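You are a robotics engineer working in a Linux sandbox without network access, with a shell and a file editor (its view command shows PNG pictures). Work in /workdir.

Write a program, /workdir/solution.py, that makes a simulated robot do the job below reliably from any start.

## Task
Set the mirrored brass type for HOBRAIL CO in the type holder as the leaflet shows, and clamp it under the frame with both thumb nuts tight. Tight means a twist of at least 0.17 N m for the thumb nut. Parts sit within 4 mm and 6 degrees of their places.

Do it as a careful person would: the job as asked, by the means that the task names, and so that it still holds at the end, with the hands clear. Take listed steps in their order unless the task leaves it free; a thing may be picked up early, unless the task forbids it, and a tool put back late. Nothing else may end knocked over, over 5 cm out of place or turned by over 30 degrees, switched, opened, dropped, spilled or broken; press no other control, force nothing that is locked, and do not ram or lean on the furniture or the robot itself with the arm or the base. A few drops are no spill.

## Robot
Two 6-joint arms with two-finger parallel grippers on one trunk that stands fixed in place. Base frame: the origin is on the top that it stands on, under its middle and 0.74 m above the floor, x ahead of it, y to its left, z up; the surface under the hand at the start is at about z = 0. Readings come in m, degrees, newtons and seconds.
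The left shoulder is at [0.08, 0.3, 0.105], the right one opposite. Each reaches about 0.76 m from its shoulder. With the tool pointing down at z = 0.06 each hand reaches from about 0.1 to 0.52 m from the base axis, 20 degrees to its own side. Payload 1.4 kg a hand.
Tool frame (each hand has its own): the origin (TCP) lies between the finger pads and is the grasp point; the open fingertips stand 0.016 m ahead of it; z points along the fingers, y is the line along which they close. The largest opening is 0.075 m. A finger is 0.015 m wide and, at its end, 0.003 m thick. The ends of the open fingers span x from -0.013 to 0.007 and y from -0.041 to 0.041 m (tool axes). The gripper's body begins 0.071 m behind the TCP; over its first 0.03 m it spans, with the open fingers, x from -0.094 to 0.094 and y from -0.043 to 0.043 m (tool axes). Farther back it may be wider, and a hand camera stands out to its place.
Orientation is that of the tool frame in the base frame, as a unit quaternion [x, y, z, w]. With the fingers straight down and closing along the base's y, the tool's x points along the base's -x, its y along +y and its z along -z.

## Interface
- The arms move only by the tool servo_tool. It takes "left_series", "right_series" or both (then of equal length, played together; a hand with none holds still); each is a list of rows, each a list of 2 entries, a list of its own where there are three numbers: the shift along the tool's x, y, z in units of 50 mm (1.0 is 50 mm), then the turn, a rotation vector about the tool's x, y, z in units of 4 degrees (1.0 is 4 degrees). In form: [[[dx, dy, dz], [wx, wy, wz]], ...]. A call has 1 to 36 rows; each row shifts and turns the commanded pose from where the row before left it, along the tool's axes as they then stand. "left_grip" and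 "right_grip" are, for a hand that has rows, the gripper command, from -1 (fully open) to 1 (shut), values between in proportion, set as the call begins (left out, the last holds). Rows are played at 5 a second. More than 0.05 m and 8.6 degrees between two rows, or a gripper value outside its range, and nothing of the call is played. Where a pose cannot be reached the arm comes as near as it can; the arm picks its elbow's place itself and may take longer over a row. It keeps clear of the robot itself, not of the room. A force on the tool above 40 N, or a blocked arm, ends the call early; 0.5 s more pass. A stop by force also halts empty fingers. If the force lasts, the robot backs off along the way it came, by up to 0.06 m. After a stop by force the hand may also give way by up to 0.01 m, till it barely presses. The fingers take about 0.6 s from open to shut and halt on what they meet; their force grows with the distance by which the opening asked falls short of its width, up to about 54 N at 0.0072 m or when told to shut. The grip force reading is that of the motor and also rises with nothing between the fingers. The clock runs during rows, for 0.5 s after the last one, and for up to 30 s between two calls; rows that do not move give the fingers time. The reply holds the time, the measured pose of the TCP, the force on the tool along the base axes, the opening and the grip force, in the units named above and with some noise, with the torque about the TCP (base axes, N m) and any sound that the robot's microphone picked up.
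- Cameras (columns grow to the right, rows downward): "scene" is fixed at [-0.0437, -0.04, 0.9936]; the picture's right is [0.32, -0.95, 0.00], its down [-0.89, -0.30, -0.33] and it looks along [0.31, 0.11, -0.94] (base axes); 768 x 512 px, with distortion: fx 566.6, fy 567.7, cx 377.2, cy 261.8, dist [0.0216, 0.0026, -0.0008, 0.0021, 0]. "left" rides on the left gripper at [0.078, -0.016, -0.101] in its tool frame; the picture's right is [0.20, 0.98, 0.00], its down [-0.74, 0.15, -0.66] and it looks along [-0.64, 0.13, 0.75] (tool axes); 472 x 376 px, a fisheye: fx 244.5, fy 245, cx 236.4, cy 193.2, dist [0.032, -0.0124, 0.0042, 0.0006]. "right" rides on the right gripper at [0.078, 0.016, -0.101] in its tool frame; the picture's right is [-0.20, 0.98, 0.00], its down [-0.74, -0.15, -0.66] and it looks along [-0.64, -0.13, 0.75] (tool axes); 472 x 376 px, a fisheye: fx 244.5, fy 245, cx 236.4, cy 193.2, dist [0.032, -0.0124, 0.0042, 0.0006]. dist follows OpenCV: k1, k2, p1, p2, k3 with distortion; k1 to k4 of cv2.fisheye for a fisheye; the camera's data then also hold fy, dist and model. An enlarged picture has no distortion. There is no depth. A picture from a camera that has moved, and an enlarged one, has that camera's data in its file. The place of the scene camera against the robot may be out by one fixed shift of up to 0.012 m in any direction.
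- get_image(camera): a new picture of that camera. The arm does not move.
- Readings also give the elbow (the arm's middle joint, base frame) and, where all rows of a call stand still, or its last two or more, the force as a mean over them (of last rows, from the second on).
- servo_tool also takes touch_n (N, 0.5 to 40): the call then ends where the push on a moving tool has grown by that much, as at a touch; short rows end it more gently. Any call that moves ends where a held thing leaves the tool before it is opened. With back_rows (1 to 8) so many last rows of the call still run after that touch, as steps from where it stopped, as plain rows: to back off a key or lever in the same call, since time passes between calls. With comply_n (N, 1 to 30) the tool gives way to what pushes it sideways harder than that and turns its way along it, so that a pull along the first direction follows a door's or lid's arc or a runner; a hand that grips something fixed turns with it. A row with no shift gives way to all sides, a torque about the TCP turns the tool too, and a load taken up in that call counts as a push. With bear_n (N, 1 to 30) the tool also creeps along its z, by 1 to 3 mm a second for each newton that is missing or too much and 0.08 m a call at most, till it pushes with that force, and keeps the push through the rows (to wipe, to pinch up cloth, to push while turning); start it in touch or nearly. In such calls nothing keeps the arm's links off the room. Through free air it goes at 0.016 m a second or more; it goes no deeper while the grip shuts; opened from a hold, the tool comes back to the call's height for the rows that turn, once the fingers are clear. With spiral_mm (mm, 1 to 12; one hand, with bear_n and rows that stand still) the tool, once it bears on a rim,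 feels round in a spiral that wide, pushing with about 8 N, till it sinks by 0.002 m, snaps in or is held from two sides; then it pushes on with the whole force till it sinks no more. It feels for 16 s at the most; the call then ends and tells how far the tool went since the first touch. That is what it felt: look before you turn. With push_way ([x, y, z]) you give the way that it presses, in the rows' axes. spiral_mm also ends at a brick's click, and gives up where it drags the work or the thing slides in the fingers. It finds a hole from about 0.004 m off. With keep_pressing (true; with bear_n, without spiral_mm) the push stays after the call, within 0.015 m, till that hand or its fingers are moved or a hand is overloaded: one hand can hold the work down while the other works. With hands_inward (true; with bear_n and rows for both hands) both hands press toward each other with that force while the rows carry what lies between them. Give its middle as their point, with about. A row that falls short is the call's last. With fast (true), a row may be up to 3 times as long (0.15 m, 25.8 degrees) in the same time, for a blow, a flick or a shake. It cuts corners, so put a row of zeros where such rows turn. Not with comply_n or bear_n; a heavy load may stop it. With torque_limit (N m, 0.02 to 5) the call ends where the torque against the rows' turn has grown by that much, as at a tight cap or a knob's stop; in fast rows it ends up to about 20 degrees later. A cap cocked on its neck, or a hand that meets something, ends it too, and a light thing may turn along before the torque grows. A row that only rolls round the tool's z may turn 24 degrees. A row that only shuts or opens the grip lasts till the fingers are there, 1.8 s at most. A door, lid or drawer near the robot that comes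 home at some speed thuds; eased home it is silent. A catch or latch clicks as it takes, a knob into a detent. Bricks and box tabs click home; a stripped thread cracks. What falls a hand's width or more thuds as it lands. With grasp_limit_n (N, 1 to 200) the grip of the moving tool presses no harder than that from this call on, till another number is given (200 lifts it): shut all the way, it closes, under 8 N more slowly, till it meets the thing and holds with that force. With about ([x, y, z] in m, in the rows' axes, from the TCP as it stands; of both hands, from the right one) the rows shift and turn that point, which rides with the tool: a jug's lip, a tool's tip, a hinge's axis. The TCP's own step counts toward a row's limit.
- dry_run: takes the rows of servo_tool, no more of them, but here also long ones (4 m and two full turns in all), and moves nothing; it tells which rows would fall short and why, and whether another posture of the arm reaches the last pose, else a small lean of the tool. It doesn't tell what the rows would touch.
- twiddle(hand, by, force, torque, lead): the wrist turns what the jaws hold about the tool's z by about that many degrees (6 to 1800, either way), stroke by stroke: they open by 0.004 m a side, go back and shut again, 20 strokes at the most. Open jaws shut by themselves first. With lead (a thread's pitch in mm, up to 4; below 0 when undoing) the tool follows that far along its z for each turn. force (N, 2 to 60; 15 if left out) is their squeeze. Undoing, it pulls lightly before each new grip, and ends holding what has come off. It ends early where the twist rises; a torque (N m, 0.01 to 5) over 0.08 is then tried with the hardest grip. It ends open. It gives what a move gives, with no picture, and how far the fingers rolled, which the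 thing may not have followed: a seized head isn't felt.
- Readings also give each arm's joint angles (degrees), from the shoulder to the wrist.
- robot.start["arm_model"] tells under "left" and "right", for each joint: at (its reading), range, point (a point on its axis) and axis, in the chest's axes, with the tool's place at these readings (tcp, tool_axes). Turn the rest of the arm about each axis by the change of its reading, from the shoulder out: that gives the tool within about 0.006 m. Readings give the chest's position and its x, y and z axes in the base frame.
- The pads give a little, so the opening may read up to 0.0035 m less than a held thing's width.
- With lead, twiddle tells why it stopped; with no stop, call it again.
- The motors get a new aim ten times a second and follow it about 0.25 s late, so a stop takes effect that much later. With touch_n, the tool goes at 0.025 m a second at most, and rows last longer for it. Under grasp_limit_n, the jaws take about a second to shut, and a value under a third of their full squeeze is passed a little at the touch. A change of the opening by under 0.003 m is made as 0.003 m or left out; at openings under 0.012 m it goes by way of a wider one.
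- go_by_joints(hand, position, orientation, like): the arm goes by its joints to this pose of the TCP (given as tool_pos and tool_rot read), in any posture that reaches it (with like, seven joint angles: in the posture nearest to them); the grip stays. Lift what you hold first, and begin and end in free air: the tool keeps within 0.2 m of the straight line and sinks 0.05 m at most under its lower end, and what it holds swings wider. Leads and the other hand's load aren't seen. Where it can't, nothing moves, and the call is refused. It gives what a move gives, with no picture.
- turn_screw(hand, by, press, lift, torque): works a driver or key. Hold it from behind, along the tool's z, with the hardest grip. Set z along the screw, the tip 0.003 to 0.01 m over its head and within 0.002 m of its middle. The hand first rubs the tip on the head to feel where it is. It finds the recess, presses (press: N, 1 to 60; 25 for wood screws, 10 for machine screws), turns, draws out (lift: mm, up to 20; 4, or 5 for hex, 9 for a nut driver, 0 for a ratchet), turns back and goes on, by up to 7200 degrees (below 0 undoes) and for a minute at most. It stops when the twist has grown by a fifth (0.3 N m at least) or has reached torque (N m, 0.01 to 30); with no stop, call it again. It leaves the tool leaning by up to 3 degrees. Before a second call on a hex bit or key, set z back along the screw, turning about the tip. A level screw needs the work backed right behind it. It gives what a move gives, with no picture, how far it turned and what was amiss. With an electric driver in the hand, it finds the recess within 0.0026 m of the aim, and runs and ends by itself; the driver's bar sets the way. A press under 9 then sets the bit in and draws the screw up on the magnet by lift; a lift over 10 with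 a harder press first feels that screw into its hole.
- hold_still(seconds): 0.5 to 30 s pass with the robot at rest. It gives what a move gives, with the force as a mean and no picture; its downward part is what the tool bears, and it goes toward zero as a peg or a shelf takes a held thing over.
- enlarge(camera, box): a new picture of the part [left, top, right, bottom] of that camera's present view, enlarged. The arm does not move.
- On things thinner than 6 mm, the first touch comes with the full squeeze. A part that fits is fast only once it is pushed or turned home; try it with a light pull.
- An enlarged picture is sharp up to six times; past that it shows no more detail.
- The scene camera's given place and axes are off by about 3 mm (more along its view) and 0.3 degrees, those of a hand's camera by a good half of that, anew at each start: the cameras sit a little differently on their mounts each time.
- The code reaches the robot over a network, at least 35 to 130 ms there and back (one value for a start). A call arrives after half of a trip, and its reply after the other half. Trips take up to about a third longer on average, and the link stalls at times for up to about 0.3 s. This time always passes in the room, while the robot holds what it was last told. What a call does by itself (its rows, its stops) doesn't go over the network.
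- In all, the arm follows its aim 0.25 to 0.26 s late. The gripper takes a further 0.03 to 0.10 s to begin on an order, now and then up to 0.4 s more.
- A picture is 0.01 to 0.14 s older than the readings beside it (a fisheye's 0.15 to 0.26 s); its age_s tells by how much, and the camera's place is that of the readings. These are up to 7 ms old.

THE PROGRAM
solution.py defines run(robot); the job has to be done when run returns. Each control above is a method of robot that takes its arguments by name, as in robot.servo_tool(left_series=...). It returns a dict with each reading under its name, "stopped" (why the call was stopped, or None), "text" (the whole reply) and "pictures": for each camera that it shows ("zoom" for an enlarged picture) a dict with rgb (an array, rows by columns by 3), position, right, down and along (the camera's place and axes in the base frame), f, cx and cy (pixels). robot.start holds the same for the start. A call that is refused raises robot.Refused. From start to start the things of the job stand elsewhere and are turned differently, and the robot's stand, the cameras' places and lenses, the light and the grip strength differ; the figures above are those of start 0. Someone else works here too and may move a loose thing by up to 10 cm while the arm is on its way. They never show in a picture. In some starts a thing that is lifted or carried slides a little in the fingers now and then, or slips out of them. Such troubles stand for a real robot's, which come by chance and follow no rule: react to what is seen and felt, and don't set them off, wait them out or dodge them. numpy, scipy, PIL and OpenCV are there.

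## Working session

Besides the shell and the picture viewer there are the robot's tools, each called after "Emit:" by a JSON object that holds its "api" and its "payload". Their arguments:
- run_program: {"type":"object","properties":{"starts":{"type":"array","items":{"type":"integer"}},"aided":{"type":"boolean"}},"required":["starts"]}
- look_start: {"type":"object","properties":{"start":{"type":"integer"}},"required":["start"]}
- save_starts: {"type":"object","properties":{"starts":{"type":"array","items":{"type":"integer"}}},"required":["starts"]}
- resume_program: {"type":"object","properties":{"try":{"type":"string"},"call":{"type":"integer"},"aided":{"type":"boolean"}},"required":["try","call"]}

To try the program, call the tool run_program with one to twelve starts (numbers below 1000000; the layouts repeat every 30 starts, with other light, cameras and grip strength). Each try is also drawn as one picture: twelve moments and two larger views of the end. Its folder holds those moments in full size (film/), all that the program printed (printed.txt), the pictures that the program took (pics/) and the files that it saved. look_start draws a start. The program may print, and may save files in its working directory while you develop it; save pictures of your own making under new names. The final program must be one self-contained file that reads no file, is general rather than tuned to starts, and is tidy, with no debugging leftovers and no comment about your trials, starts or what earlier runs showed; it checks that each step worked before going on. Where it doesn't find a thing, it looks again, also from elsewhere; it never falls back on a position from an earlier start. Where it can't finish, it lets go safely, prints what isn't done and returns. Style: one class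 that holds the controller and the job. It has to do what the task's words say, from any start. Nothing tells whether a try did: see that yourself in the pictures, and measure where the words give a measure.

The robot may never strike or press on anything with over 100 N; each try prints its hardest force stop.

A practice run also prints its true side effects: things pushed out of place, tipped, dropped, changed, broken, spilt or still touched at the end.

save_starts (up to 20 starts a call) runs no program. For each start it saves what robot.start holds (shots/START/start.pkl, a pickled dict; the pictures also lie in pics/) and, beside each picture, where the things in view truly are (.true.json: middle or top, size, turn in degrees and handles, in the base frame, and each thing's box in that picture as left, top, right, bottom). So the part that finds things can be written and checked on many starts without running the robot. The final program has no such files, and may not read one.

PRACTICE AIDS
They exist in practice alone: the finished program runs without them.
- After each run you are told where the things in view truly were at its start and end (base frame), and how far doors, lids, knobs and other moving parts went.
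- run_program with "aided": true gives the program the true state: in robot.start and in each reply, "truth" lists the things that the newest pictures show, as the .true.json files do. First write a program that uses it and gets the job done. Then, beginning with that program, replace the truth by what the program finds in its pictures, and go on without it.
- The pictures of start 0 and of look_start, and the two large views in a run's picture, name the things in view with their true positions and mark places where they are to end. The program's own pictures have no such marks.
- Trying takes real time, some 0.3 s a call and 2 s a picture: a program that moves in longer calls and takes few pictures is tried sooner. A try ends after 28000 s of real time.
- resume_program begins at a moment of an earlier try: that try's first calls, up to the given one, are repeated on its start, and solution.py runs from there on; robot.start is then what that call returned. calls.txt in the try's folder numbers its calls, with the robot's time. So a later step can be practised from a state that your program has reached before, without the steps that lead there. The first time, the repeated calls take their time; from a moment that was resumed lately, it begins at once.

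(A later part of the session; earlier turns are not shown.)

Emit:
{"api": "run_program", "payload": {"starts": [34,92,65,106], "aided": true}}

```text
start 34: the program ran to its end; ended at 1479 s after 873 calls; force stops 0; side effects: none; picture: runs/057_start34/film.png
truly, at the start (base frame, m): type holder middle [0.276, 0.061, 0.03], turned 73.0 degrees; letter h block middle [0.293, -0.244, 0.024], turned -132.0 degrees; letter o block middle [0.243, 0.342, 0.024], turned 30.0 degrees; letter b block middle [0.34, -0.213, 0.024], turned 6.0 degrees; letter r block middle [0.382, 0.348, 0.024], turned 101.0 degrees; letter a block middle [0.29, 0.28, 0.024], turned -90.0 degrees; letter i block middle [0.475, -0.127, 0.024], turned 5.0 degrees; letter l block middle [0.389, -0.07, 0.024], turned 179.0 degrees; spacer block middle [0.203, 0.316, 0.024], turned 175.0 degrees; letter c block middle [0.252, -0.165, 0.024], turned -170.0 degrees; letter o block middle [0.474, 0.078, 0.024], turned -149.0 degrees; clamp frame middle [0.38, 0.09, 0.024], turned -90.0 degrees; thumb nut middle [0.478, 0.182, 0.02], turned 154.0 degrees; thumb nut middle [0.442, 0.004, 0.02], turned 20.0 degrees; type board middle [0.345, 0.09, 0.01], turned -90.0 degrees; blue t-shirt middle [0.282, -0.519, 0.032], its own corners (two of the hem, then the upper outer ends) [[0.361, -0.515, 0.001], [0.289, -0.523, 0.001], [0.233, -0.421, 0.001], [0.337, -0.596, 0.001]], the middle of its top edge [0.198, -0.497, 0.005], 20% lying open
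truly, at the end (base frame, m): type holder middle [0.275, 0.061, 0.03], turned 73.0 degrees; letter h block middle [0.253, -0.013, 0.036], turned -107.0 degrees; letter o block middle [0.298, 0.134, 0.036], turned -107.0 degrees; letter b block middle [0.264, 0.022, 0.036], turned -107.0 degrees; letter r block middle [0.268, 0.038, 0.036], turned -107.0 degrees; letter a block middle [0.274, 0.056, 0.036], turned -107.0 degrees; letter i block middle [0.279, 0.072, 0.036], turned 73.0 degrees; spacer block middle [0.287, 0.098, 0.036], turned -107.0 degrees; letter c block middle [0.292, 0.113, 0.036], turned -107.0 degrees; letter o block middle [0.258, 0.005, 0.036], turned 73.0 degrees; clamp frame middle [0.275, 0.06, 0.038], turned -107.0 degrees; thumb nut middle [0.309, 0.171, 0.049], turned -143.0 degrees; thumb nut middle [0.241, -0.049, 0.049], turned 87.0 degrees; blue t-shirt middle [0.282, -0.519, 0.032], its own corners (two of the hem, then the upper outer ends) [[0.361, -0.515, 0.001], [0.289, -0.523, 0.001], [0.233, -0.421, 0.001], [0.337, -0.596, 0.001]], the middle of its top edge [0.198, -0.497, 0.005], 20% lying open
[]

start 92: the program ran to its end; ended at 2279 s after 1185 calls; force stops 0; side effects: none; picture: runs/057_start92/film.png
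truly, at the start (base frame, m): type holder middle [0.219, -0.022, 0.03], turned -91.0 degrees; letter h block middle [0.131, -0.312, 0.024], turned 27.0 degrees; letter o block middle [0.223, 0.373, 0.024], turned -101.0 degrees; letter b block middle [0.292, -0.372, 0.024], turned -72.0 degrees; letter r block middle [0.407, 0.26, 0.024], turned -122.0 degrees; letter a block middle [0.207, 0.189, 0.024], turned -110.0 degrees; letter i block middle [0.375, -0.186, 0.024], turned 176.0 degrees; letter l block middle [0.378, -0.122, 0.024], turned 131.0 degrees; spacer block middle [0.237, 0.223, 0.024], turned -91.0 degrees; letter c block middle [0.204, -0.41, 0.024], turned -137.0 degrees; letter o block middle [0.427, 0.039, 0.024], turned -126.0 degrees; clamp frame middle [0.324, -0.023, 0.024], turned -91.0 degrees; thumb nut middle [0.249, 0.177, 0.02], turned -162.0 degrees; thumb nut middle [0.397, -0.053, 0.02], turned -41.0 degrees; type board middle [0.289, -0.022, 0.01], turned -91.0 degrees; type leaflet middle [0.565, -0.01, 0.133], turned -90.0 degrees
truly, at the end (base frame, m): type holder middle [0.219, -0.022, 0.03], turned -90.0 degrees; letter h block middle [0.219, -0.1, 0.036], turned -90.0 degrees; letter o block middle [0.219, 0.053, 0.036], turned 90.0 degrees; letter b block middle [0.219, -0.062, 0.036], turned -90.0 degrees; letter r block middle [0.219, -0.046, 0.036], turned -90.0 degrees; letter a block middle [0.219, -0.027, 0.036], turned -90.0 degrees; letter i block middle [0.219, -0.01, 0.036], turned -90.0 degrees; letter l block middle [0.219, 0.003, 0.036], turned -90.0 degrees; spacer block middle [0.219, 0.017, 0.036], turned -90.0 degrees; letter c block middle [0.219, 0.033, 0.036], turned -90.0 degrees; letter o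 block middle [0.219, -0.08, 0.036], turned -90.0 degrees; clamp frame middle [0.219, -0.021, 0.038], turned -90.0 degrees; thumb nut middle [0.219, 0.093, 0.049], turned 48.0 degrees; thumb nut middle [0.218, -0.137, 0.049], turned -97.0 degrees; blue t-shirt middle [0.232, -0.619, 0.032], its own corners (two of the hem, then the upper outer ends) [[0.311, -0.615, 0.001], [0.239, -0.623, 0.001], [0.183, -0.521, 0.001], [0.287, -0.696, 0.001]], the middle of its top edge [0.148, -0.597, 0.005], 20% lying open
[]

start 65: the program ran to its end; ended at 1345 s after 776 calls; force stops 0; side effects: none; picture: runs/057_start65/film.png
truly, at the start (base frame, m): type holder middle [0.236, -0.01, 0.03], turned 101.0 degrees; letter h block middle [0.244, -0.264, 0.024], turned 116.0 degrees; letter o block middle [0.219, 0.394, 0.024], turned -60.0 degrees; letter b block middle [0.345, -0.336, 0.024], turned 148.0 degrees; letter r block middle [0.35, 0.288, 0.024], turned 61.0 degrees; letter a block middle [0.256, 0.256, 0.024], turned -102.0 degrees; letter i block middle [0.41, 0.022, 0.024], turned 100.0 degrees; letter l block middle [0.328, -0.151, 0.024], turned 109.0 degrees; spacer block middle [0.203, 0.265, 0.024], turned 161.0 degrees; letter o block middle [0.386, 0.216, 0.024], turned -166.0 degrees; clamp frame middle [0.358, 0.022, 0.024], turned -88.0 degrees; thumb nut middle [0.443, 0.233, 0.02], turned -152.0 degrees; thumb nut middle [0.45, -0.154, 0.02], turned -50.0 degrees; type board middle [0.323, 0.021, 0.01], turned -88.0 degrees; blue t-shirt middle [0.282, -0.569, 0.032], its own corners (two of the hem, then the upper outer ends) [[0.361, -0.565, 0.001], [0.289, -0.573, 0.001], [0.233, -0.471, 0.001], [0.337, -0.646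, 0.001]], the middle of its top edge [0.198, -0.547, 0.005], 20% lying open; type leaflet middle [0.619, 0.04, 0.133], turned -89.0 degrees
truly, at the end (base frame, m): type holder middle [0.235, -0.01, 0.03], turned 102.0 degrees; letter o block middle [0.22, 0.064, 0.036], turned -78.0 degrees; letter r block middle [0.24, -0.034, 0.036], turned -78.0 degrees; letter a block middle [0.236, -0.015, 0.036], turned -78.0 degrees; letter i block middle [0.233, 0.001, 0.036], turned 102.0 degrees; letter l block middle [0.23, 0.014, 0.036], turned -78.0 degrees; spacer block middle [0.228, 0.028, 0.036], turned -78.0 degrees; letter c block middle [0.225, 0.044, 0.036], turned -78.0 degrees; letter o block middle [0.247, -0.067, 0.036], turned 102.0 degrees; clamp frame middle [0.236, -0.011, 0.038], turned -78.0 degrees; thumb nut middle [0.212, 0.102, 0.049], turned -93.0 degrees; blue t-shirt middle [0.282, -0.569, 0.032], its own corners (two of the hem, then the upper outer ends) [[0.361, -0.565, 0.001], [0.289, -0.573, 0.001], [0.233, -0.471, 0.001], [0.337, -0.646, 0.001]], the middle of its top edge [0.198, -0.547, 0.005], 20% lying open
[]

start 106: the program ran to its end; ended at 1660 s after 1022 calls; force stops 0; side effects: none; picture: runs/057_start106/film.png
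truly, at the start (base frame, m): type holder middle [0.141, -0.052, 0.03], turned 87.0 degrees; letter h block middle [0.147, -0.212, 0.024], turned -111.0 degrees; letter o block middle [0.169, 0.356, 0.024], turned 59.0 degrees; letter b block middle [0.382, -0.17, 0.024], turned 2.0 degrees; letter r block middle [0.29, 0.314, 0.024], turned -76.0 degrees; letter a block middle [0.188, 0.31, 0.024], turned -121.0 degrees; letter i block middle [0.432, -0.074, 0.024], turned -63.0 degrees; letter l block middle [0.331, -0.065, 0.024], turned 117.0 degrees; spacer block middle [0.24, 0.335, 0.024], turned -90.0 degrees; letter c block middle [0.274, -0.261, 0.024], turned 75.0 degrees; letter o block middle [0.398, 0.128, 0.024], turned 174.0 degrees; clamp frame middle [0.33, 0.09, 0.024], turned -90.0 degrees; thumb nut middle [0.418, 0.179, 0.02], turned -112.0 degrees; thumb nut middle [0.417, 0.052, 0.02], turned -55.0 degrees; type board middle [0.295, 0.09, 0.01], turned -90.0 degrees; type leaflet middle [0.573, 0.074, 0.133], turned -90.0 degrees
truly, at the end (base frame, m): type holder middle [0.142, -0.052, 0.03], turned 87.0 degrees; letter h block middle [0.138, -0.13, 0.036], turned -93.0 degrees; letter o block middle [0.145, 0.023, 0.036], turned -93.0 degrees; letter b block middle [0.14, -0.093, 0.036], turned -93.0 degrees; letter r block middle [0.14, -0.077, 0.036], turned -93.0 degrees; letter a block middle [0.141, -0.057, 0.036], turned -93.0 degrees; letter i block middle [0.142, -0.04, 0.036], turned 87.0 degrees; letter l block middle [0.143, -0.027, 0.036], turned -93.0 degrees; spacer block middle [0.144, -0.014, 0.036], turned -93.0 degrees; letter c block middle [0.144, 0.003, 0.036], turned -93.0 degrees; letter o block middle [0.139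, -0.111, 0.036], turned 87.0 degrees; clamp frame middle [0.142, -0.053, 0.038], turned -93.0 degrees; thumb nut middle [0.147, 0.062, 0.049], turned 95.0 degrees; thumb nut middle [0.137, -0.167, 0.049], turned 9.0 degrees; blue t-shirt middle [0.232, -0.519, 0.032], its own corners (two of the hem, then the upper outer ends) [[0.311, -0.515, 0.001], [0.239, -0.523, 0.001], [0.183, -0.421, 0.001], [0.287, -0.596, 0.001]], the middle of its top edge [0.148, -0.497, 0.005], 20% lying open
[]
```

```bash
cd /workdir; cat dev/issues.sh; N=25 W=130 dev/issues.sh runs/057_start34 runs/057_start92 runs/057_start65 runs/057_start106
```

```text
#!/bin/bash
# only the unusual events of each run
for d in "$@"; do echo "== $d $(grep -E 'END' $d/dbg.txt | cut -c1-100) $(tail -3 $d/printed.txt | grep -iE 'error|Traceback' )"; grep -E "RECOVER|REGAIN|SLID|LINE False|RAKE|GIVEUP|SET .* False|STOP|REACH|FRAME False|NUT (start )?False|LONG .* False|SEARCHED False|PLAN.* None [0-9]|load False" $d/dbg.txt | grep -vE "STOP twiddle|torque grew|the twist|load False w 0|SET .* False.*XX" | sed -E 's/array\(//g; s/ +/ /g; s/\.([], ])/\1/g' | cut -c1-${W:-130} | head -${N:-14}; done
== runs/057_start34 [873 t=1479] END [] 1025s 
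== runs/057_start92 [1185 t=2278] END [] 1637s 
[164 t=303] PLAN H [ 155 -297 12] None 21.0s
[183 t=342] GIVEUP right C w 18.2
[190 t=353] PLAN H [ 155 -297 12] None 23.8s
[192 t=382] REACH as far as the arm can: row 28 (row 28: the arm would meet the robot's body; short by 0.004 m and 4.0 degrees)
[193 t=383] REACH ed as far as the arm can: row 1 (row 1: the arm would meet the robot's body; short by 0.002 m and 5.0 degrees)
[194 t=384] REACH ed as far as the arm can: row 1 (row 1: the arm would meet the robot's body; short by 0.003 m and 7.0 degrees)
[196 t=385] REACH ed as far as the arm can: row 1 (row 1: the arm would meet the robot's body; short by 0.007 m and 4.0 degrees)
[198 t=386] REACH ed as far as the arm can: row 1 (row 1: the arm would meet the robot's body; short by 0.012 m and 6.0 degrees)
[200 t=387] REACH ed as far as the arm can: row 1 (row 1: the arm would meet the robot's body; short by 0.012 m and 6.0 degrees)
[202 t=388] REACH ed as far as the arm can: row 1 (row 1: the arm would meet the robot's body; short by 0.012 m and 6.0 degrees)
[203 t=388] REACH ed as far as the arm can: row 1 (row 1: the arm would meet the robot's body; short by 0.007 m and 3.0 degrees)
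[205 t=389] REACH ed as far as the arm can: row 1 (row 1: the arm would meet the robot's body; short by 0.013 m and 4.0 degrees)
[207 t=390] REACH ed as far as the arm can: row 1 (row 1: the arm would meet the robot's body; short by 0.013 m and 4.0 degrees)
[209 t=391] REACH ed as far as the arm can: row 1 (row 1: the arm would meet the robot's body; short by 0.013 m and 4.0 degrees)
[211 t=392] REACH ed as far as the arm can: row 1 (row 1: the arm would meet the robot's body; short by 0.013 m and 4.0 degrees)
[214 t=396] GIVEUP right H w 0.4
[216 t=398] RAKE drawn out True
[219 t=402] PLAN H [ 155 -294 12] None 22.8s
[231 t=439] STOP servo_tool stopped in row 6 (right hand): the held thing left the tool; the commanded pose is now the measured on
[231 t=439] GIVEUP right H w 0.0
[233 t=442] RAKE drawn out True
[433 t=757] GIVEUP left R w 32.2
[604 t=982] STOP servo_tool stopped in row 5 (right hand): the held thing left the tool; the commanded pose is now the measured on
[604 t=982] GIVEUP right L w 0.0
[732 t=1143] GIVEUP right O w 32.2
== runs/057_start65 [776 t=1345] END [] 930s 
[152 t=261] REACH as the arm can: row 1 (row 1: the arm can't take that pose from this posture; short by 0.0 m and 3.0 degrees)
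== runs/057_start106 [1022 t=1660] END [] 1148s 
[30 t=40] REACH ed as far as the arm can: row 5 (row 5: the arm would meet the robot's body; short by 0.002 m and 7.0 degrees)
[31 t=41] REACH ed as far as the arm can: row 2 (row 2: the arm would meet the robot's body; short by 0.002 m and 6.0 degrees)
[477 t=700] GIVEUP left _ w 31.7
[631 t=917] SET O left False
[648 t=937] SET O left False
[648 t=937] GIVEUP left O w 18.1
```

Emit:
{"api": "run_program", "payload": {"starts": [32,37,38,39,40,41,42,43], "aided": true}}

```text
start 32: the program ran to its end; ended at 1637 s after 905 calls; force stops 0; side effects: none; picture: runs/058_start32/film.png
truly, at the start (base frame, m): type holder middle [0.219, -0.022, 0.03], turned -91.0 degrees; letter h block middle [0.131, -0.312, 0.024], turned 27.0 degrees; letter o block middle [0.223, 0.373, 0.024], turned -101.0 degrees; letter b block middle [0.292, -0.372, 0.024], turned -72.0 degrees; letter r block middle [0.407, 0.26, 0.024], turned -122.0 degrees; letter a block middle [0.207, 0.189, 0.024], turned -110.0 degrees; letter i block middle [0.375, -0.186, 0.024], turned 176.0 degrees; letter l block middle [0.378, -0.122, 0.024], turned 131.0 degrees; spacer block middle [0.237, 0.223, 0.024], turned -91.0 degrees; letter c block middle [0.204, -0.41, 0.024], turned -137.0 degrees; letter o block middle [0.427, 0.039, 0.024], turned -126.0 degrees; clamp frame middle [0.324, -0.023, 0.024], turned -91.0 degrees; thumb nut middle [0.249, 0.177, 0.02], turned -162.0 degrees; thumb nut middle [0.397, -0.053, 0.02], turned -41.0 degrees; type board middle [0.289, -0.022, 0.01], turned -91.0 degrees; type leaflet middle [0.565, -0.01, 0.133], turned -90.0 degrees
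truly, at the end (base frame, m): type holder middle [0.217, -0.022, 0.03], turned -91.0 degrees; letter h block middle [0.217, -0.1, 0.036], turned 89.0 degrees; letter o block middle [0.218, 0.053, 0.036], turned 89.0 degrees; letter b block middle [0.217, -0.063, 0.036], turned -91.0 degrees; letter r block middle [0.217, -0.047, 0.036], turned -91.0 degrees; letter a block middle [0.217, -0.027, 0.036], turned -91.0 degrees; letter i block middle [0.217, -0.01, 0.036], turned -91.0 degrees; letter l block middle [0.218, 0.003, 0.036], turned -91.0 degrees; spacer block middle [0.218, 0.016, 0.036], turned -91.0 degrees; letter c block middle [0.218, 0.033, 0.036], turned -91.0 degrees; letter o block middle [0.217, -0.081, 0.036], turned -91.0 degrees; clamp frame middle [0.217, -0.023, 0.038], turned -91.0 degrees; thumb nut middle [0.219, 0.092, 0.049], turned 45.0 degrees; thumb nut middle [0.216, -0.137, 0.049], turned -98.0 degrees; blue t-shirt middle [0.232, -0.619, 0.032], its own corners (two of the hem, then the upper outer ends) [[0.311, -0.615, 0.001], [0.239, -0.623, 0.001], [0.183, -0.521, 0.001], [0.287, -0.696, 0.001]], the middle of its top edge [0.148, -0.597, 0.005], 20% lying open
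[]

start 37: the program ran to its end; ended at 2202 s after 1009 calls; force stops 0; side effects: none; picture: runs/058_start37/film.png
truly, at the start (base frame, m): type holder middle [0.275, 0.04, 0.03], turned -90.0 degrees; letter h block middle [0.282, -0.355, 0.024], turned -123.0 degrees; letter o block middle [0.294, 0.43, 0.024], turned -50.0 degrees; letter b block middle [0.366, -0.282, 0.024], turned -178.0 degrees; letter r block middle [0.362, 0.375, 0.024], turned -96.0 degrees; letter a block middle [0.219, 0.246, 0.024], turned -166.0 degrees; letter i block middle [0.494, -0.078, 0.024], turned -43.0 degrees; letter l block middle [0.459, -0.115, 0.024], turned -114.0 degrees; spacer block middle [0.224, 0.282, 0.024], turned -89.0 degrees; letter c block middle [0.308, -0.267, 0.024], turned -124.0 degrees; letter o block middle [0.461, 0.034, 0.024], turned 138.0 degrees; clamp frame middle [0.38, 0.04, 0.024], turned -90.0 degrees; thumb nut middle [0.433, 0.096, 0.02], turned 19.0 degrees; thumb nut middle [0.461, -0.025, 0.02], turned 138.0 degrees; type board middle [0.345, 0.04, 0.01], turned -90.0 degrees; blue t-shirt middle [0.282, -0.569, 0.032], its own corners (two of the hem, then the upper outer ends) [[0.361, -0.565, 0.001], [0.289, -0.573, 0.001], [0.233, -0.471, 0.001], [0.337, -0.646, 0.001]], the middle of its top edge [0.198, -0.547, 0.005], 20% lying open
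truly, at the end (base frame, m): type holder middle [0.275, 0.04, 0.03], turned -90.0 degrees; letter h block middle [0.282, -0.355, 0.024], turned -123.0 degrees; letter o block middle [0.294, 0.43, 0.024], turned -50.0 degrees; letter r block middle [0.362, 0.375, 0.024], turned -96.0 degrees; letter a block middle [0.219, 0.246, 0.024], turned -166.0 degrees; letter i block middle [0.494, -0.078, 0.024], turned -43.0 degrees; letter l block middle [0.459, -0.115, 0.024], turned -114.0 degrees; spacer block middle [0.224, 0.282, 0.024], turned -89.0 degrees; letter c block middle [0.308, -0.267, 0.024], turned -124.0 degrees; letter o block middle [0.461, 0.034, 0.024], turned 138.0 degrees; clamp frame middle [0.38, 0.04, 0.024], turned -90.0 degrees; thumb nut middle [0.433, 0.096, 0.02], turned 19.0 degrees; thumb nut middle [0.461, -0.025, 0.02], turned 138.0 degrees; blue t-shirt middle [0.282, -0.569, 0.032], its own corners (two of the hem, then the upper outer ends) [[0.361, -0.565, 0.001], [0.289, -0.573, 0.001], [0.233, -0.471, 0.001], [0.337, -0.646, 0.001]], the middle of its top edge [0.198, -0.547, 0.005], 20% lying open
['letter H', 'letter O', 'letter B', 'letter R', 'letter A', 'letter I', 'letter L', 'spacer', 'letter C', 'letter O', 'frame', 'right nut', 'left nut']

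start 38: the program ran to its end; ended at 1516 s after 903 calls; force stops 0; side effects: none; picture: runs/058_start38/film.png
truly, at the start (base frame, m): type holder middle [0.167, 0.024, 0.03], turned 116.0 degrees; letter o block middle [0.261, 0.39, 0.024], turned -75.0 degrees; letter b block middle [0.358, -0.306, 0.024], turned 48.0 degrees; letter r block middle [0.308, 0.384, 0.024], turned 88.0 degrees; letter a block middle [0.142, 0.263, 0.024], turned 177.0 degrees; letter i block middle [0.421, -0.035, 0.024], turned 177.0 degrees; letter l block middle [0.432, -0.102, 0.024], turned -110.0 degrees; spacer block middle [0.205, 0.244, 0.024], turned 2.0 degrees; letter c block middle [0.22, -0.306, 0.024], turned 168.0 degrees; letter o block middle [0.36, 0.232, 0.024], turned -135.0 degrees; clamp frame middle [0.33, 0.04, 0.024], turned -90.0 degrees; thumb nut middle [0.399, 0.163, 0.02], turned 4.0 degrees; thumb nut middle [0.418, 0.042, 0.02], turned -137.0 degrees; type board middle [0.295, 0.04, 0.01], turned -90.0 degrees; type leaflet middle [0.565, 0.04, 0.133], turned -90.0 degrees; blue t-shirt middle [0.232, -0.569, 0.032], its own corners (two of the hem, then the upper outer ends) [[0.311, -0.565, 0.001], [0.239, -0.573, 0.001], [0.183, -0.471, 0.001], [0.287, -0.646, 0.001]], the middle of its top edge [0.148, -0.547, 0.005], 20% lying open
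truly, at the end (base frame, m): type holder middle [0.167, 0.024, 0.03], turned 116.0 degrees; letter h block middle [0.201, -0.046, 0.036], turned 116.0 degrees; letter o block middle [0.133, 0.092, 0.036], turned 117.0 degrees; letter b block middle [0.185, -0.012, 0.036], turned -64.0 degrees; letter r block middle [0.178, 0.002, 0.036], turned -64.0 degrees; letter a block middle [0.169, 0.02, 0.036], turned -64.0 degrees; letter i block middle [0.162, 0.035, 0.036], turned -64.0 degrees; letter l block middle [0.156, 0.047, 0.036], turned -64.0 degrees; spacer block middle [0.15, 0.059, 0.036], turned 116.0 degrees; letter c block middle [0.143, 0.074, 0.036], turned -64.0 degrees; letter o block middle [0.193, -0.028, 0.036], turned 116.0 degrees; clamp frame middle [0.167, 0.024, 0.038], turned -63.0 degrees; thumb nut middle [0.116, 0.127, 0.049], turned -151.0 degrees; thumb nut middle [0.218, -0.079, 0.049], turned 164.0 degrees; blue t-shirt middle [0.232, -0.569, 0.032], its own corners (two of the hem, then the upper outer ends) [[0.311, -0.565, 0.001], [0.239, -0.573, 0.001], [0.183, -0.471, 0.001], [0.287, -0.646, 0.001]], the middle of its top edge [0.148, -0.547, 0.005], 20% lying open
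[]

start 39: the program ran to its end; ended at 2119 s after 1305 calls; force stops 0; side effects: none; picture: runs/058_start39/film.png
truly, at the start (base frame, m): type holder middle [0.238, 0.09, 0.03], turned 123.0 degrees; letter h block middle [0.211, -0.15, 0.024], turned -138.0 degrees; letter o block middle [0.327, 0.375, 0.024], turned -95.0 degrees; letter b block middle [0.428, -0.159, 0.024], turned -85.0 degrees; letter r block middle [0.35, 0.454, 0.024], turned 112.0 degrees; letter a block middle [0.256, 0.339, 0.024], turned -4.0 degrees; letter i block middle [0.45, 0.097, 0.024], turned -89.0 degrees; letter l block middle [0.453, -0.068, 0.024], turned 37.0 degrees; spacer block middle [0.191, 0.299, 0.024], turned 56.0 degrees; letter c block middle [0.332, -0.264, 0.024], turned -79.0 degrees; letter o block middle [0.412, 0.284, 0.024], turned 17.0 degrees; clamp frame middle [0.375, 0.094, 0.024], turned -90.0 degrees; thumb nut middle [0.371, 0.267, 0.02], turned -5.0 degrees; thumb nut middle [0.469, 0.021, 0.02], turned -81.0 degrees; type board middle [0.34, 0.094, 0.01], turned -90.0 degrees; blue t-shirt middle [0.282, -0.519, 0.032], its own corners (two of the hem, then the upper outer ends) [[0.361, -0.515, 0.001], [0.289, -0.523, 0.001], [0.233, -0.421, 0.001], [0.337, -0.596, 0.001]], the middle of its top edge [0.198, -0.497, 0.005], 20% lying open
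truly, at the end (base frame, m): type holder middle [0.256, 0.09, 0.03], turned 117.0 degrees; letter h block middle [0.291, 0.02, 0.036], turned 117.0 degrees; letter o block middle [0.222, 0.157, 0.036], turned 117.0 degrees; letter b block middle [0.274, 0.054, 0.036], turned -63.0 degrees; letter r block middle [0.267, 0.068, 0.036], turned -63.0 degrees; letter a block middle [0.259, 0.085, 0.036], turned -63.0 degrees; letter i block middle [0.251, 0.1, 0.036], turned -63.0 degrees; letter l block middle [0.245, 0.112, 0.036], turned -63.0 degrees; spacer block middle [0.239, 0.124, 0.036], turned -63.0 degrees; letter c block middle [0.231, 0.14, 0.036], turned -63.0 degrees; letter o block middle [0.283, 0.037, 0.036], turned -63.0 degrees; clamp frame middle [0.257, 0.09, 0.038], turned -63.0 degrees; thumb nut middle [0.205, 0.192, 0.051], turned -75.0 degrees; thumb nut middle [0.308, -0.013, 0.049], turned 136.0 degrees; blue t-shirt middle [0.282, -0.519, 0.032], its own corners (two of the hem, then the upper outer ends) [[0.361, -0.515, 0.001], [0.289, -0.523, 0.001], [0.233, -0.421, 0.001], [0.337, -0.596, 0.001]], the middle of its top edge [0.198, -0.497, 0.005], 20% lying open
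['left nut']

start 40: the program ran to its end; ended at 1389 s after 768 calls; force stops 0; side effects: none; picture: runs/058_start40/film.png
truly, at the start (base frame, m): type holder middle [0.239, 0.081, 0.03], turned -110.0 degrees; letter h block middle [0.319, -0.278, 0.024], turned 91.0 degrees; letter o block middle [0.267, 0.438, 0.024], turned -85.0 degrees; letter b block middle [0.413, -0.238, 0.024], turned 0.0 degrees; letter r block middle [0.345, 0.475, 0.024], turned 29.0 degrees; letter a block middle [0.219, 0.312, 0.024], turned -144.0 degrees; letter i block middle [0.466, -0.113, 0.024], turned 12.0 degrees; letter l block middle [0.352, -0.062, 0.024], turned -167.0 degrees; spacer block middle [0.172, 0.339, 0.024], turned -35.0 degrees; letter c block middle [0.181, -0.183, 0.024], turned 113.0 degrees; letter o block middle [0.331, 0.277, 0.024], turned -113.0 degrees; clamp frame middle [0.365, 0.1, 0.024], turned -90.0 degrees; thumb nut middle [0.45, 0.147, 0.02], turned -71.0 degrees; thumb nut middle [0.446, 0.215, 0.02], turned -72.0 degrees; type board middle [0.33, 0.1, 0.01], turned -90.0 degrees; blue t-shirt middle [0.282, -0.519, 0.032], its own corners (two of the hem, then the upper outer ends) [[0.361, -0.515, 0.001], [0.289, -0.523, 0.001], [0.233, -0.421, 0.001], [0.337, -0.596, 0.001]], the middle of its top edge [0.198, -0.497, 0.005], 20% lying open
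truly, at the end (base frame, m): type holder middle [0.239, 0.08, 0.03], turned -110.0 degrees; letter h block middle [0.213, 0.007, 0.036], turned 70.0 degrees; letter o block middle [0.264, 0.151, 0.036], turned 71.0 degrees; letter b block middle [0.225, 0.041, 0.036], turned -110.0 degrees; letter r block middle [0.231, 0.057, 0.036], turned -110.0 degrees; letter a block middle [0.237, 0.075, 0.036], turned -110.0 degrees; letter i block middle [0.243, 0.091, 0.036], turned 70.0 degrees; letter l block middle [0.247, 0.103, 0.036], turned -110.0 degrees; spacer block middle [0.252, 0.116, 0.036], turned 70.0 degrees; letter c block middle [0.257, 0.131, 0.036], turned -110.0 degrees; letter o block middle [0.219, 0.025, 0.036], turned 70.0 degrees; clamp frame middle [0.239, 0.08, 0.038], turned -109.0 degrees; thumb nut middle [0.2, -0.028, 0.049], turned 173.0 degrees; thumb nut middle [0.277, 0.188, 0.049], turned -168.0 degrees; blue t-shirt middle [0.282, -0.519, 0.032], its own corners (two of the hem, then the upper outer ends) [[0.361, -0.515, 0.001], [0.289, -0.523, 0.001], [0.233, -0.421, 0.001], [0.337, -0.596, 0.001]], the middle of its top edge [0.198, -0.497, 0.005], 20% lying open
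[]

start 41: the program ran to its end; ended at 1591 s after 944 calls; force stops 0; side effects: none; picture: runs/058_start41/film.png
truly, at the start (base frame, m): type holder middle [0.275, 0.09, 0.03], turned -90.0 degrees; letter h block middle [0.312, -0.283, 0.024], turned -13.0 degrees; letter o block middle [0.269, 0.446, 0.024], turned -33.0 degrees; letter b block middle [0.446, -0.166, 0.024], turned -10.0 degrees; letter r block middle [0.449, 0.392, 0.024], turned 66.0 degrees; letter a block middle [0.217, 0.33, 0.024], turned -130.0 degrees; letter i block middle [0.474, 0.015, 0.024], turned -42.0 degrees; letter l block middle [0.329, 0.023, 0.024], turned -150.0 degrees; spacer block middle [0.29, 0.335, 0.024], turned -90.0 degrees; letter c block middle [0.213, -0.189, 0.024], turned -146.0 degrees; letter o block middle [0.482, 0.28, 0.024], turned -91.0 degrees; clamp frame middle [0.38, 0.09, 0.024], turned -90.0 degrees; thumb nut middle [0.478, 0.181, 0.02], turned -115.0 degrees; thumb nut middle [0.33, -0.051, 0.02], turned -90.0 degrees; type board middle [0.345, 0.09, 0.01], turned -90.0 degrees; blue t-shirt middle [0.282, -0.519, 0.032], its own corners (two of the hem, then the upper outer ends) [[0.361, -0.515, 0.001], [0.289, -0.523, 0.001], [0.233, -0.421, 0.001], [0.337, -0.596, 0.001]], the middle of its top edge [0.198, -0.497, 0.005], 20% lying open
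truly, at the end (base frame, m): type holder middle [0.274, 0.089, 0.03], turned -90.0 degrees; letter h block middle [0.275, 0.012, 0.036], turned 90.0 degrees; letter o block middle [0.274, 0.165, 0.036], turned -90.0 degrees; letter b block middle [0.275, 0.049, 0.036], turned -90.0 degrees; letter r block middle [0.275, 0.065, 0.036], turned -90.0 degrees; letter a block middle [0.275, 0.084, 0.036], turned -90.0 degrees; letter i block middle [0.275, 0.101, 0.036], turned -90.0 degrees; letter l block middle [0.275, 0.114, 0.036], turned -90.0 degrees; spacer block middle [0.274, 0.128, 0.036], turned -90.0 degrees; letter c block middle [0.274, 0.144, 0.036], turned -90.0 degrees; letter o block middle [0.275, 0.031, 0.036], turned 90.0 degrees; clamp frame middle [0.274, 0.09, 0.038], turned -89.0 degrees; thumb nut middle [0.274, 0.204, 0.049], turned -36.0 degrees; thumb nut middle [0.275, -0.025, 0.049], turned -168.0 degrees; blue t-shirt middle [0.282, -0.519, 0.032], its own corners (two of the hem, then the upper outer ends) [[0.361, -0.515, 0.001], [0.289, -0.523, 0.001], [0.233, -0.421, 0.001], [0.337, -0.596, 0.001]], the middle of its top edge [0.198, -0.497, 0.005], 20% lying open
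[]

start 42: the program ran to its end; ended at 1695 s after 969 calls; force stops 0; side effects: none; picture: runs/058_start42/film.png
truly, at the start (base frame, m): type holder middle [0.275, 0.09, 0.03], turned -90.0 degrees; letter h block middle [0.194, -0.162, 0.024], turned -19.0 degrees; letter o block middle [0.273, 0.469, 0.024], turned 47.0 degrees; letter b block middle [0.477, -0.189, 0.024], turned -15.0 degrees; letter r block middle [0.431, 0.335, 0.024], turned 157.0 degrees; letter a block middle [0.255, 0.328, 0.024], turned -170.0 degrees; letter i block middle [0.492, 0.068, 0.024], turned 92.0 degrees; letter l block middle [0.438, -0.022, 0.024], turned 166.0 degrees; letter c block middle [0.196, -0.217, 0.024], turned -101.0 degrees; letter o block middle [0.477, 0.124, 0.024], turned 23.0 degrees; clamp frame middle [0.38, 0.09, 0.024], turned -90.0 degrees; thumb nut middle [0.464, 0.294, 0.02], turned -176.0 degrees; thumb nut middle [0.423, -0.071, 0.02], turned 84.0 degrees; type board middle [0.345, 0.09, 0.01], turned -90.0 degrees; blue t-shirt middle [0.282, -0.519, 0.032], its own corners (two of the hem, then the upper outer ends) [[0.361, -0.515, 0.001], [0.289, -0.523, 0.001], [0.233, -0.421, 0.001], [0.337, -0.596, 0.001]], the middle of its top edge [0.198, -0.497, 0.005], 20% lying open; type leaflet middle [0.615, 0.09, 0.133], turned -90.0 degrees
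truly, at the end (base frame, m): type holder middle [0.275, 0.09, 0.03], turned -90.0 degrees; letter h block middle [0.274, 0.012, 0.036], turned 90.0 degrees; letter o block middle [0.275, 0.166, 0.036], turned -90.0 degrees; letter b block middle [0.275, 0.049, 0.036], turned -90.0 degrees; letter r block middle [0.275, 0.065, 0.036], turned -90.0 degrees; letter a block middle [0.274, 0.085, 0.036], turned -90.0 degrees; letter i block middle [0.275, 0.102, 0.036], turned 90.0 degrees; letter l block middle [0.274, 0.115, 0.036], turned -90.0 degrees; spacer block middle [0.274, 0.129, 0.036], turned 90.0 degrees; letter c block middle [0.275, 0.145, 0.036], turned -90.0 degrees; letter o block middle [0.274, 0.031, 0.036], turned -90.0 degrees; clamp frame middle [0.275, 0.09, 0.038], turned -90.0 degrees; thumb nut middle [0.275, 0.204, 0.049], turned -97.0 degrees; thumb nut middle [0.275, -0.025, 0.049], turned 37.0 degrees; blue t-shirt middle [0.282, -0.519, 0.032], its own corners (two of the hem, then the upper outer ends) [[0.361, -0.515, 0.001], [0.289, -0.523, 0.001], [0.233, -0.421, 0.001], [0.337, -0.596, 0.001]], the middle of its top edge [0.198, -0.497, 0.005], 20% lying open
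[]

start 43: the program ran to its end; ended at 1348 s after 809 calls; force stops 0; side effects: none; picture: runs/058_start43/film.png
truly, at the start (base frame, m): type holder middle [0.211, 0.075, 0.03], turned 87.0 degrees; letter h block middle [0.225, -0.282, 0.024], turned 112.0 degrees; letter o block middle [0.306, 0.472, 0.024], turned 30.0 degrees; letter b block middle [0.44, -0.177, 0.024], turned 109.0 degrees; letter r block middle [0.371, 0.394, 0.024], turned -117.0 degrees; letter a block middle [0.29, 0.28, 0.024], turned -90.0 degrees; letter i block middle [0.473, -0.039, 0.024], turned -118.0 degrees; letter l block middle [0.472, 0.024, 0.024], turned 160.0 degrees; spacer block middle [0.288, 0.314, 0.024], turned 98.0 degrees; letter c block middle [0.243, -0.218, 0.024], turned -50.0 degrees; letter o block middle [0.468, 0.278, 0.024], turned 12.0 degrees; clamp frame middle [0.38, 0.09, 0.024], turned -90.0 degrees; thumb nut middle [0.434, 0.227, 0.02], turned 14.0 degrees; thumb nut middle [0.464, 0.073, 0.02], turned -83.0 degrees; type board middle [0.345, 0.09, 0.01], turned -90.0 degrees; blue t-shirt middle [0.282, -0.519, 0.032], its own corners (two of the hem, then the upper outer ends) [[0.361, -0.515, 0.001], [0.289, -0.523, 0.001], [0.233, -0.421, 0.001], [0.337, -0.596, 0.001]], the middle of its top edge [0.198, -0.497, 0.005], 20% lying open
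truly, at the end (base frame, m): type holder middle [0.211, 0.074, 0.03], turned 87.0 degrees; letter h block middle [0.208, -0.003, 0.036], turned -93.0 degrees; letter o block middle [0.215, 0.15, 0.036], turned -93.0 degrees; letter b block middle [0.209, 0.034, 0.036], turned -93.0 degrees; letter r block middle [0.21, 0.05, 0.036], turned -93.0 degrees; letter a block middle [0.211, 0.07, 0.036], turned -93.0 degrees; letter i block middle [0.212, 0.086, 0.036], turned -93.0 degrees; letter l block middle [0.212, 0.1, 0.036], turned -93.0 degrees; spacer block middle [0.213, 0.113, 0.036], turned 87.0 degrees; letter c block middle [0.214, 0.129, 0.036], turned -93.0 degrees; letter o block middle [0.208, 0.016, 0.036], turned -93.0 degrees; clamp frame middle [0.211, 0.074, 0.038], turned -93.0 degrees; thumb nut middle [0.217, 0.189, 0.049], turned 97.0 degrees; thumb nut middle [0.206, -0.04, 0.049], turned 167.0 degrees; blue t-shirt middle [0.282, -0.519, 0.032], its own corners (two of the hem, then the upper outer ends) [[0.361, -0.515, 0.001], [0.289, -0.523, 0.001], [0.233, -0.421, 0.001], [0.337, -0.596, 0.001]], the middle of its top edge [0.198, -0.497, 0.005], 20% lying open
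[]
```

```bash
cd /workdir; N=14 W=130 dev/issues.sh runs/058_start*; echo; cut -c1-150 runs/058_start37/dbg.txt | head -70
```

```text
== runs/058_start32 [905 t=1637] END [] 1312s 
[146 t=323] PLAN H [ 131 -314 12] None 26.4s
[157 t=357] GIVEUP right C w 18.2
[164 t=367] PLAN H [ 131 -314 12] None 30.0s
[166 t=392] REACH as far as the arm can: row 10 (row 10: the arm would meet the robot's body; short by 0.007 m and 3.0 degrees)
[167 t=393] REACH ed as far as the arm can: row 3 (row 3: the arm would meet the robot's body; short by 0.005 m and 2.0 degrees)
[170 t=404] REACH as far as the arm can: row 12 (row 12: the arm would meet the robot's body; short by 0.007 m and 1.0 degrees)
[171 t=404] GIVEUP right H w 43.2
[173 t=408] RAKE drawn out True
[176 t=411] PLAN H [ 130 -315 12] None 27.8s
[178 t=438] REACH ed as far as the arm can: row 6 (row 6: the arm would meet the robot's body; short by 0.013 m and 4.0 degrees)
[179 t=438] REACH ed as far as the arm can: row 1 (row 1: the arm would meet the robot's body; short by 0.002 m and 4.0 degrees)
[180 t=439] REACH ed as far as the arm can: row 1 (row 1: the arm would meet the robot's body; short by 0.003 m and 7.0 degrees)
[182 t=440] REACH ed as far as the arm can: row 1 (row 1: the arm would meet the robot's body; short by 0.007 m and 4.0 degrees)
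[184 t=441] REACH ed as far as the arm can: row 1 (row 1: the arm would meet the robot's body; short by 0.014 m and 8.0 degrees)
== runs/058_start37 [1009 t=2202] END ['letter H', 'letter O', 'letter B', 'letter R', 'letter A', 'letter I', 'letter L 
[220 t=427] SEARCHED False 302s [('H', None), ('O', (454, 31, 1)), ('B', (358, -288, 1)), ('R', (354, 375, 1)), ('A', (211, 246, 1
[362 t=692] SEARCHED False 192s [('H', None), ('O', (454, 31, 1)), ('B', (358, -288, 1)), ('R', (354, 375, 1)), ('A', (211, 246, 1
[362 t=692] RECOVER
[690 t=1454] SEARCHED False 316s [('H', None), ('O', (455, 34, 1)), ('B', (358, -290, 1)), ('R', (355, 372, 1)), ('A', (211, 243, 
[690 t=1454] RECOVER
[1008 t=2194] SEARCHED False 289s [('H', None), ('O', (455, 33, 1)), ('B', (361, -287, 1)), ('R', (355, 372, 1)), ('A', (212, 244,
== runs/058_start38 [903 t=1516] END [] 1144s 
[257 t=436] STOP servo_tool stopped in row 6 (left hand): the held thing left the tool; the commanded pose is now the measured one
[257 t=436] GIVEUP left R w 0.0
[500 t=754] SLID [ 0.1 0.1 1.5 0 4.3 -0.2]
== runs/058_start39 [1305 t=2119] END ['left nut'] 1534s 
[766 t=1230] REACH far as the arm can: row 2 (row 2: joint 6 at its end (1 is at the shoulder); short by 0.001 m and 3.0 degrees)
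[768 t=1232] REACH far as the arm can: row 1 (row 1: joint 6 at its end (1 is at the shoulder); short by 0.001 m and 7.0 degrees)
[770 t=1233] REACH far as the arm can: row 1 (row 1: joint 6 at its end (1 is at the shoulder); short by 0.002 m and 7.0 degrees)
[772 t=1234] REACH far as the arm can: row 1 (row 1: joint 6 at its end (1 is at the shoulder); short by 0.002 m and 7.0 degrees)
[774 t=1236] REACH far as the arm can: row 1 (row 1: joint 6 at its end (1 is at the shoulder); short by 0.001 m and 7.0 degrees)
[777 t=1239] REACH far as the arm can: row 1 (row 1: joint 6 at its end (1 is at the shoulder); short by 0.001 m and 7.0 degrees)
[779 t=1241] REACH far as the arm can: row 1 (row 1: joint 6 at its end (1 is at the shoulder); short by 0.002 m and 7.0 degrees)
[781 t=1242] REACH far as the arm can: row 1 (row 1: joint 6 at its end (1 is at the shoulder); short by 0.002 m and 7.0 degrees)
[783 t=1244] REACH far as the arm can: row 1 (row 1: joint 6 at its end (1 is at the shoulder); short by 0.002 m and 7.0 degrees)
[785 t=1245] REACH far as the arm can: row 1 (row 1: joint 6 at its end (1 is at the shoulder); short by 0.002 m and 7.0 degrees)
[787 t=1247] REACH far as the arm can: row 1 (row 1: joint 6 at its end (1 is at the shoulder); short by 0.002 m and 7.0 degrees)
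[789 t=1248] STOP servo_tool stopped in row 1 (left hand): the held thing left the tool; the commanded pose is now the measured on
[791 t=1252] NUT False [([114.3, -0.3, 30.5], -152.0, 0), ([-115.7, -0.0, 29.5], 142.0, 0)]
[791 t=1252] RECOVER
== runs/058_start40 [768 t=1389] END [] 992s 
[244 t=419] GIVEUP left R w 32.3
== runs/058_start41 [944 t=1591] END [] 1229s 
[194 t=373] REACH as the arm can: row 1 (row 1: the arm can't take that pose from this posture; short by 0.0 m and 3.0 degrees)
[424 t=693] SLID [-6.4 -0.2 -1 0.1 -1.4 -0.2]
[443 t=710] SLID [ 6.5 0.3 1.1 -0.3 1.2 -0.1]
[523 t=814] SLID [ -2.4 0 -9.4 0.2 -12.5 -0.2]
[528 t=822] SET _ left False
[561 t=853] SET _ left False
[561 t=853] GIVEUP left _ w 17.9
== runs/058_start42 [969 t=1695] END [] 1202s 
[114 t=205] STOP servo_tool stopped in row 6 (right hand): the held thing left the tool; the commanded pose is now the measured on
[114 t=205] GIVEUP right H w 0.0
[133 t=251] STOP servo_tool stopped in row 6 (right hand): the held thing left the tool; the commanded pose is now the measured on
[133 t=251] GIVEUP right H w 0.8
[468 t=719] STOP servo_tool stopped in row 6 (right hand): the held thing left the tool; the commanded pose is now the measured on
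[468 t=719] GIVEUP right L w 0.0
[537 t=843] STOP servo_tool stopped in row 6 (left hand): the held thing left the tool; the commanded pose is now the measured one
[537 t=843] GIVEUP left L w 0.4
[625 t=981] GIVEUP left _ w 21.0
== runs/058_start43 [809 t=1348] END [] 983s 
[434 t=646] SET _ left False
[529 t=775] SET O left False

[7 t=16] 1 locate scene holder sc 0.87 sh 1.00 st 1.9 [ 0.7  1.  -0.6  0.3  0.1  0.1] err [-6.41 -0.58] yaw 0.3 tz 0.03 tilt 0
[8 t=16] 2 locate scene holder sc 0.64 sh 1.00 st 1.1 [ 1.8  3.6 -3.7  0.   0.  -0. ] err [ -4.76 -40.6 ] yaw 0.2 tz 0.03 tilt 0
[9 t=16] 3 locate scene holder sc 0.36 sh 0.98 st 3.2 [ 0.5 -4.1 23.1  0.  -0.1  0.2] err [98.44 -4.  ] yaw 0.1 tz 0.03 tilt 0
[9 t=16] LONG holder True [269.  39.  12.]
[11 t=16] 4 locate scene frame sc 0.85 sh 1.00 st 2.4 [-0.1 -0.5  2.2  0.3  0.   0.1] err [-6.78 -1.9 ] yaw 0.4 tz 0.024 tilt 0
[12 t=16] 5 locate scene frame sc 0.74 sh 1.00 st 1.1 [-0.5 -0.6  1.4  0.1 -0.1  0. ] err [-1.11  3.22] yaw 0.1 tz 0.024 tilt 0
[13 t=16] 6 locate scene frame sc 0.57 sh 1.00 st 0.6 [ 0.4  0.3  0.1 -0.1 -0.1  0. ] err [ -0.24 -42.47] yaw 0.1 tz 0.024 tilt 0
[14 t=16] 7 locate scene frame sc 0.57 sh 1.00 st 0.8 [ 0.6  0.7 -1.2 -0.   0.1  0. ] err [ -4.54 -46.57] yaw 0.1 tz 0.024 tilt 0
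[14 t=16] LONG frame True [373.  38.  20.]
[17 t=30] 8 fit left pads sc 1.00 sh 1.00 st 0.6 [-0.7  0.6  0.7 -0.   0.   0. ] 
[17 t=30] mount left True [-0.65 -0.58  0.68]
[20 t=35] 9 locate left frame sc 0.93 sh 0.94 st 1.9 [-6.3 -8.2  0.7 -0.5  0.3 -4.3] err [-13.06 -10.11] yaw -4.0 tz 0.024 tilt 0
[21 t=35] 10 locate left holder sc 0.89 sh 0.82 st 1.3 [ 1.1 -0.4 -2.7  0.1 -0.  -0.4] err [-5.33 -0.96] yaw -0.0 tz 0.03 tilt 0
[23 t=43] 11 locate left frame sc 0.94 sh 0.42 st 2.0 [ 8.5  1.9  2.3 -0.5  0.2 -0.3] err [ 1.71 -0.05] yaw 0.0 tz 0.024 tilt 0
[24 t=43] 12 locate left holder sc 0.86 sh 0.99 st 1.7 [ 6.3 -0.8 -1.6 -0.7 -0.1 -0.1] err [-0.09 -1.34] yaw 0.2 tz 0.03 tilt 0
[26 t=49] 13 locate left frame sc 0.93 sh 0.76 st 1.3 [ 2.4  2.9  2.3 -0.2 -0.   0.1] err [-4.41  0.99] yaw 0.5 tz 0.024 tilt 0
[27 t=49] 14 locate left holder sc 0.95 sh 0.06 st 1.9 [-1.4 -0.5 -1.3 -0.  -0.8  0.2] err [-7.81 -1.11] yaw 0.6 tz 0.03 tilt 0
[29 t=54] 15 locate left frame sc 0.92 sh 0.80 st 1.2 [ 1.8  1.3  1.9  0.3 -0.3  0.1] err [-5.02 -0.59] yaw 0.4 tz 0.024 tilt 0
[30 t=54] 16 locate left holder sc 0.78 sh 1.00 st 0.9 [ 0.7  0.1 -0.3  0.3 -0.1 -0. ] err [-5.66 -0.49] yaw 0.3 tz 0.03 tilt 0
[32 t=61] 17 locate left frame sc 0.85 sh 0.98 st 1.7 [ 1.4  2.  -1.3 -0.3  0.4 -0.2] err [-5.42  0.12] yaw 0.1 tz 0.024 tilt 0
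[33 t=61] 18 locate left holder sc 0.79 sh 0.72 st 1.7 [-0.3  0.   0.5  0.   0.8 -0. ] err [-6.67 -0.57] yaw 0.3 tz 0.03 tilt 0
[38 t=77] 19 fit right pads sc 1.00 sh 1.00 st 1.5 [-1.1 -2.5  1.4 -0.   0.  -0. ] 
[38 t=77] mount right True [-1.1   2.51  1.45]
[41 t=82] 20 locate right frame sc 0.88 sh 0.90 st 2.1 [ 2.9 26.8 16.5  2.3 -3.4  4.1] err [-3.92 24.86] yaw 4.5 tz 0.024 tilt 0
[42 t=82] 21 locate right holder sc 0.74 sh 1.00 st 1.4 [ 2.  -1.4 -2.6  0.2 -0.2  0.3] err [-4.39 -1.99] yaw 0.6 tz 0.03 tilt 0
[44 t=87] 22 locate right frame sc 0.79 sh 0.66 st 2.2 [ 6.3  3.   0.2  1.3 -0.3 -0.2] err [-0.5   1.07] yaw 0.2 tz 0.024 tilt 0
[45 t=87] 23 locate right holder sc 0.80 sh 0.72 st 1.2 [-0.4  0.8 -1.6  0.  -0.6 -0.3] err [-6.79  0.18] yaw 0.0 tz 0.03 tilt 0
[47 t=91] 24 locate right frame sc 0.98 sh 0.28 st 2.5 [ 2.   0.7  0.4 -0.1  0.9  0.1] err [-4.74 -1.23] yaw 0.4 tz 0.024 tilt 0
[48 t=91] 25 locate right holder sc 0.85 sh 0.87 st 1.8 [-0.7  5.4  0.5  0.2  0.3  0.2] err [-7.14  4.8 ] yaw 0.6 tz 0.03 tilt 0
[50 t=99] 26 locate right frame sc 0.85 sh 0.95 st 2.6 [ 4.  -2.7  3.1 -0.4 -0.  -0.5] err [-2.78 -4.64] yaw -0.1 tz 0.024 tilt 0
[51 t=99] 27 locate right holder sc 0.78 sh 0.93 st 2.5 [ 2.6 -2.8  1.6 -0.7  0.3 -0.7] err [-3.83 -3.39] yaw -0.4 tz 0.03 tilt 0
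[53 t=103] 28 locate right frame sc 0.90 sh 0.67 st 1.5 [ 1.  -3.6 -1.4 -0.4  0.2 -0.1] err [-5.75 -5.49] yaw 0.3 tz 0.024 tilt 0
[54 t=103] 29 locate right holder sc 0.81 sh 0.54 st 1.8 [-0.7 -4.4  0.4 -0.2 -0.1 -0. ] err [-7.15 -5.03] yaw 0.3 tz 0.03 tilt 0
[54 t=103] SEARCH ['H', 'O', 'B', 'R', 'A', 'I', 'L', '_', 'C', 'O', 'nut', 'nut']
[74 t=115]   spot 1 scene [('L', [454, -117], 1, 1.35)] upright
[74 t=115]   spot 4 scene [('L', [454, -117], 1, 1.33), ('O', [455, 32], 1, 1.39), ('nut', [455, -27], 1, 1.13), ('I', [488, -80], 1, 1.34)] upright
[74 t=115]   spot 7 scene [('O', [455, 33], 1, 1.39), ('nut', [426, 94], 1, 1.04)] upright
[74 t=115]   spot 10 scene [('R', [355, 376], 1, 1.15)] upright
[74 t=115]   spot 11 scene [('R', [355, 377], 1, 1.18), ('A', [211, 246], 1, 1.26), ('_', [216, 282], 1, 1.09)] upright
[74 t=115]   spot 12 scene [('A', [211, 247], 1, 1.29), ('_', [216, 282], 1, 1.14)] upright
[74 t=115]   spot 13 scene [('R', [355, 376], 1, 1.15)] upright
[74 t=115]   spot 14 scene [('R', [355, 376], 1, 1.15), ('O', [286, 431], 1, 1.13)] upright
[74 t=115]   spot 16 scene [('_', [316, 719], 1, 0.88), ('_', [328, 763], 1, 0.93)] upright
[74 t=115]   spot 17 scene [('_', [315, 720], 1, 0.89), ('_', [318, 747], 1, 0.8), ('_', [327, 766], 1, 0.96)] upright
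[74 t=115]   inspect [ 453. -117.   26.] False
[77 t=143]   spot 19 right [('L', [451, -120], 1, 1.34), ('I', [485, -84], 1, 1.26)] upright
[77 t=143]   inspect [455. -27.  22.] False
[80 t=149]   spot 21 right [('O', [455, 31], 1, 1.41), ('nut', [453, -28], 1, 1.08)] upright
[80 t=149]   inspect [426.  94.  22.] False
[85 t=172]   spot 23 left [('nut', [425, 96], 1, 1.16)] upright
[85 t=172]   inspect [211. 247.  27.] False
[88 t=178]   spot 25 left [('A', [211, 246], 1, 1.37), ('_', [215, 283], 1, 1.43)] upright
[88 t=178]   inspect [355. 377.  29.] False
[91 t=185]   spot 27 left [('R', [354, 375], 1, 1.37), ('O', [285, 430], 1, 1.41)] upright
[91 t=185]   inspect [327. 766.  10.] False
[91 t=185]   inspect [316. 719.  14.] False
[98 t=194]   spot 29 scene [('B', [368, -281], 1, 1.41)] upright
[98 t=194]   spot 30 scene [('B', [368, -281], 1, 1.39), ('C', [308, -266], 1, 1.43)] upright
[98 t=194]   inspect [ 369. -281.   18.] False
[101 t=202]   spot 34 right [('B', [358, -288], 1, 1.33)] upright
[101 t=202]   inspect [ 308. -266.   20.] False
[104 t=206]   spot 36 right [('C', [300, -272], 1, 1.3)] upright
[109 t=218]   spot 43 scene [('_', [245, -262], 1, 0.95)] upright
[109 t=218]   inspect [ 245. -262.   10.] False
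[113 t=227]   inspect [ 127. -255.   12.] True
[116 t=233]   inspect [ 230. -255.   12.] True
[119 t=239]   inspect [ 333. -255.   12.] True
[122 t=243]   inspect [ 437. -254.   12.] True
[125 t=247]   inspect [ 126. -139.   12.] True
[128 t=254]   inspect [ 230. -138.   12.] True
```

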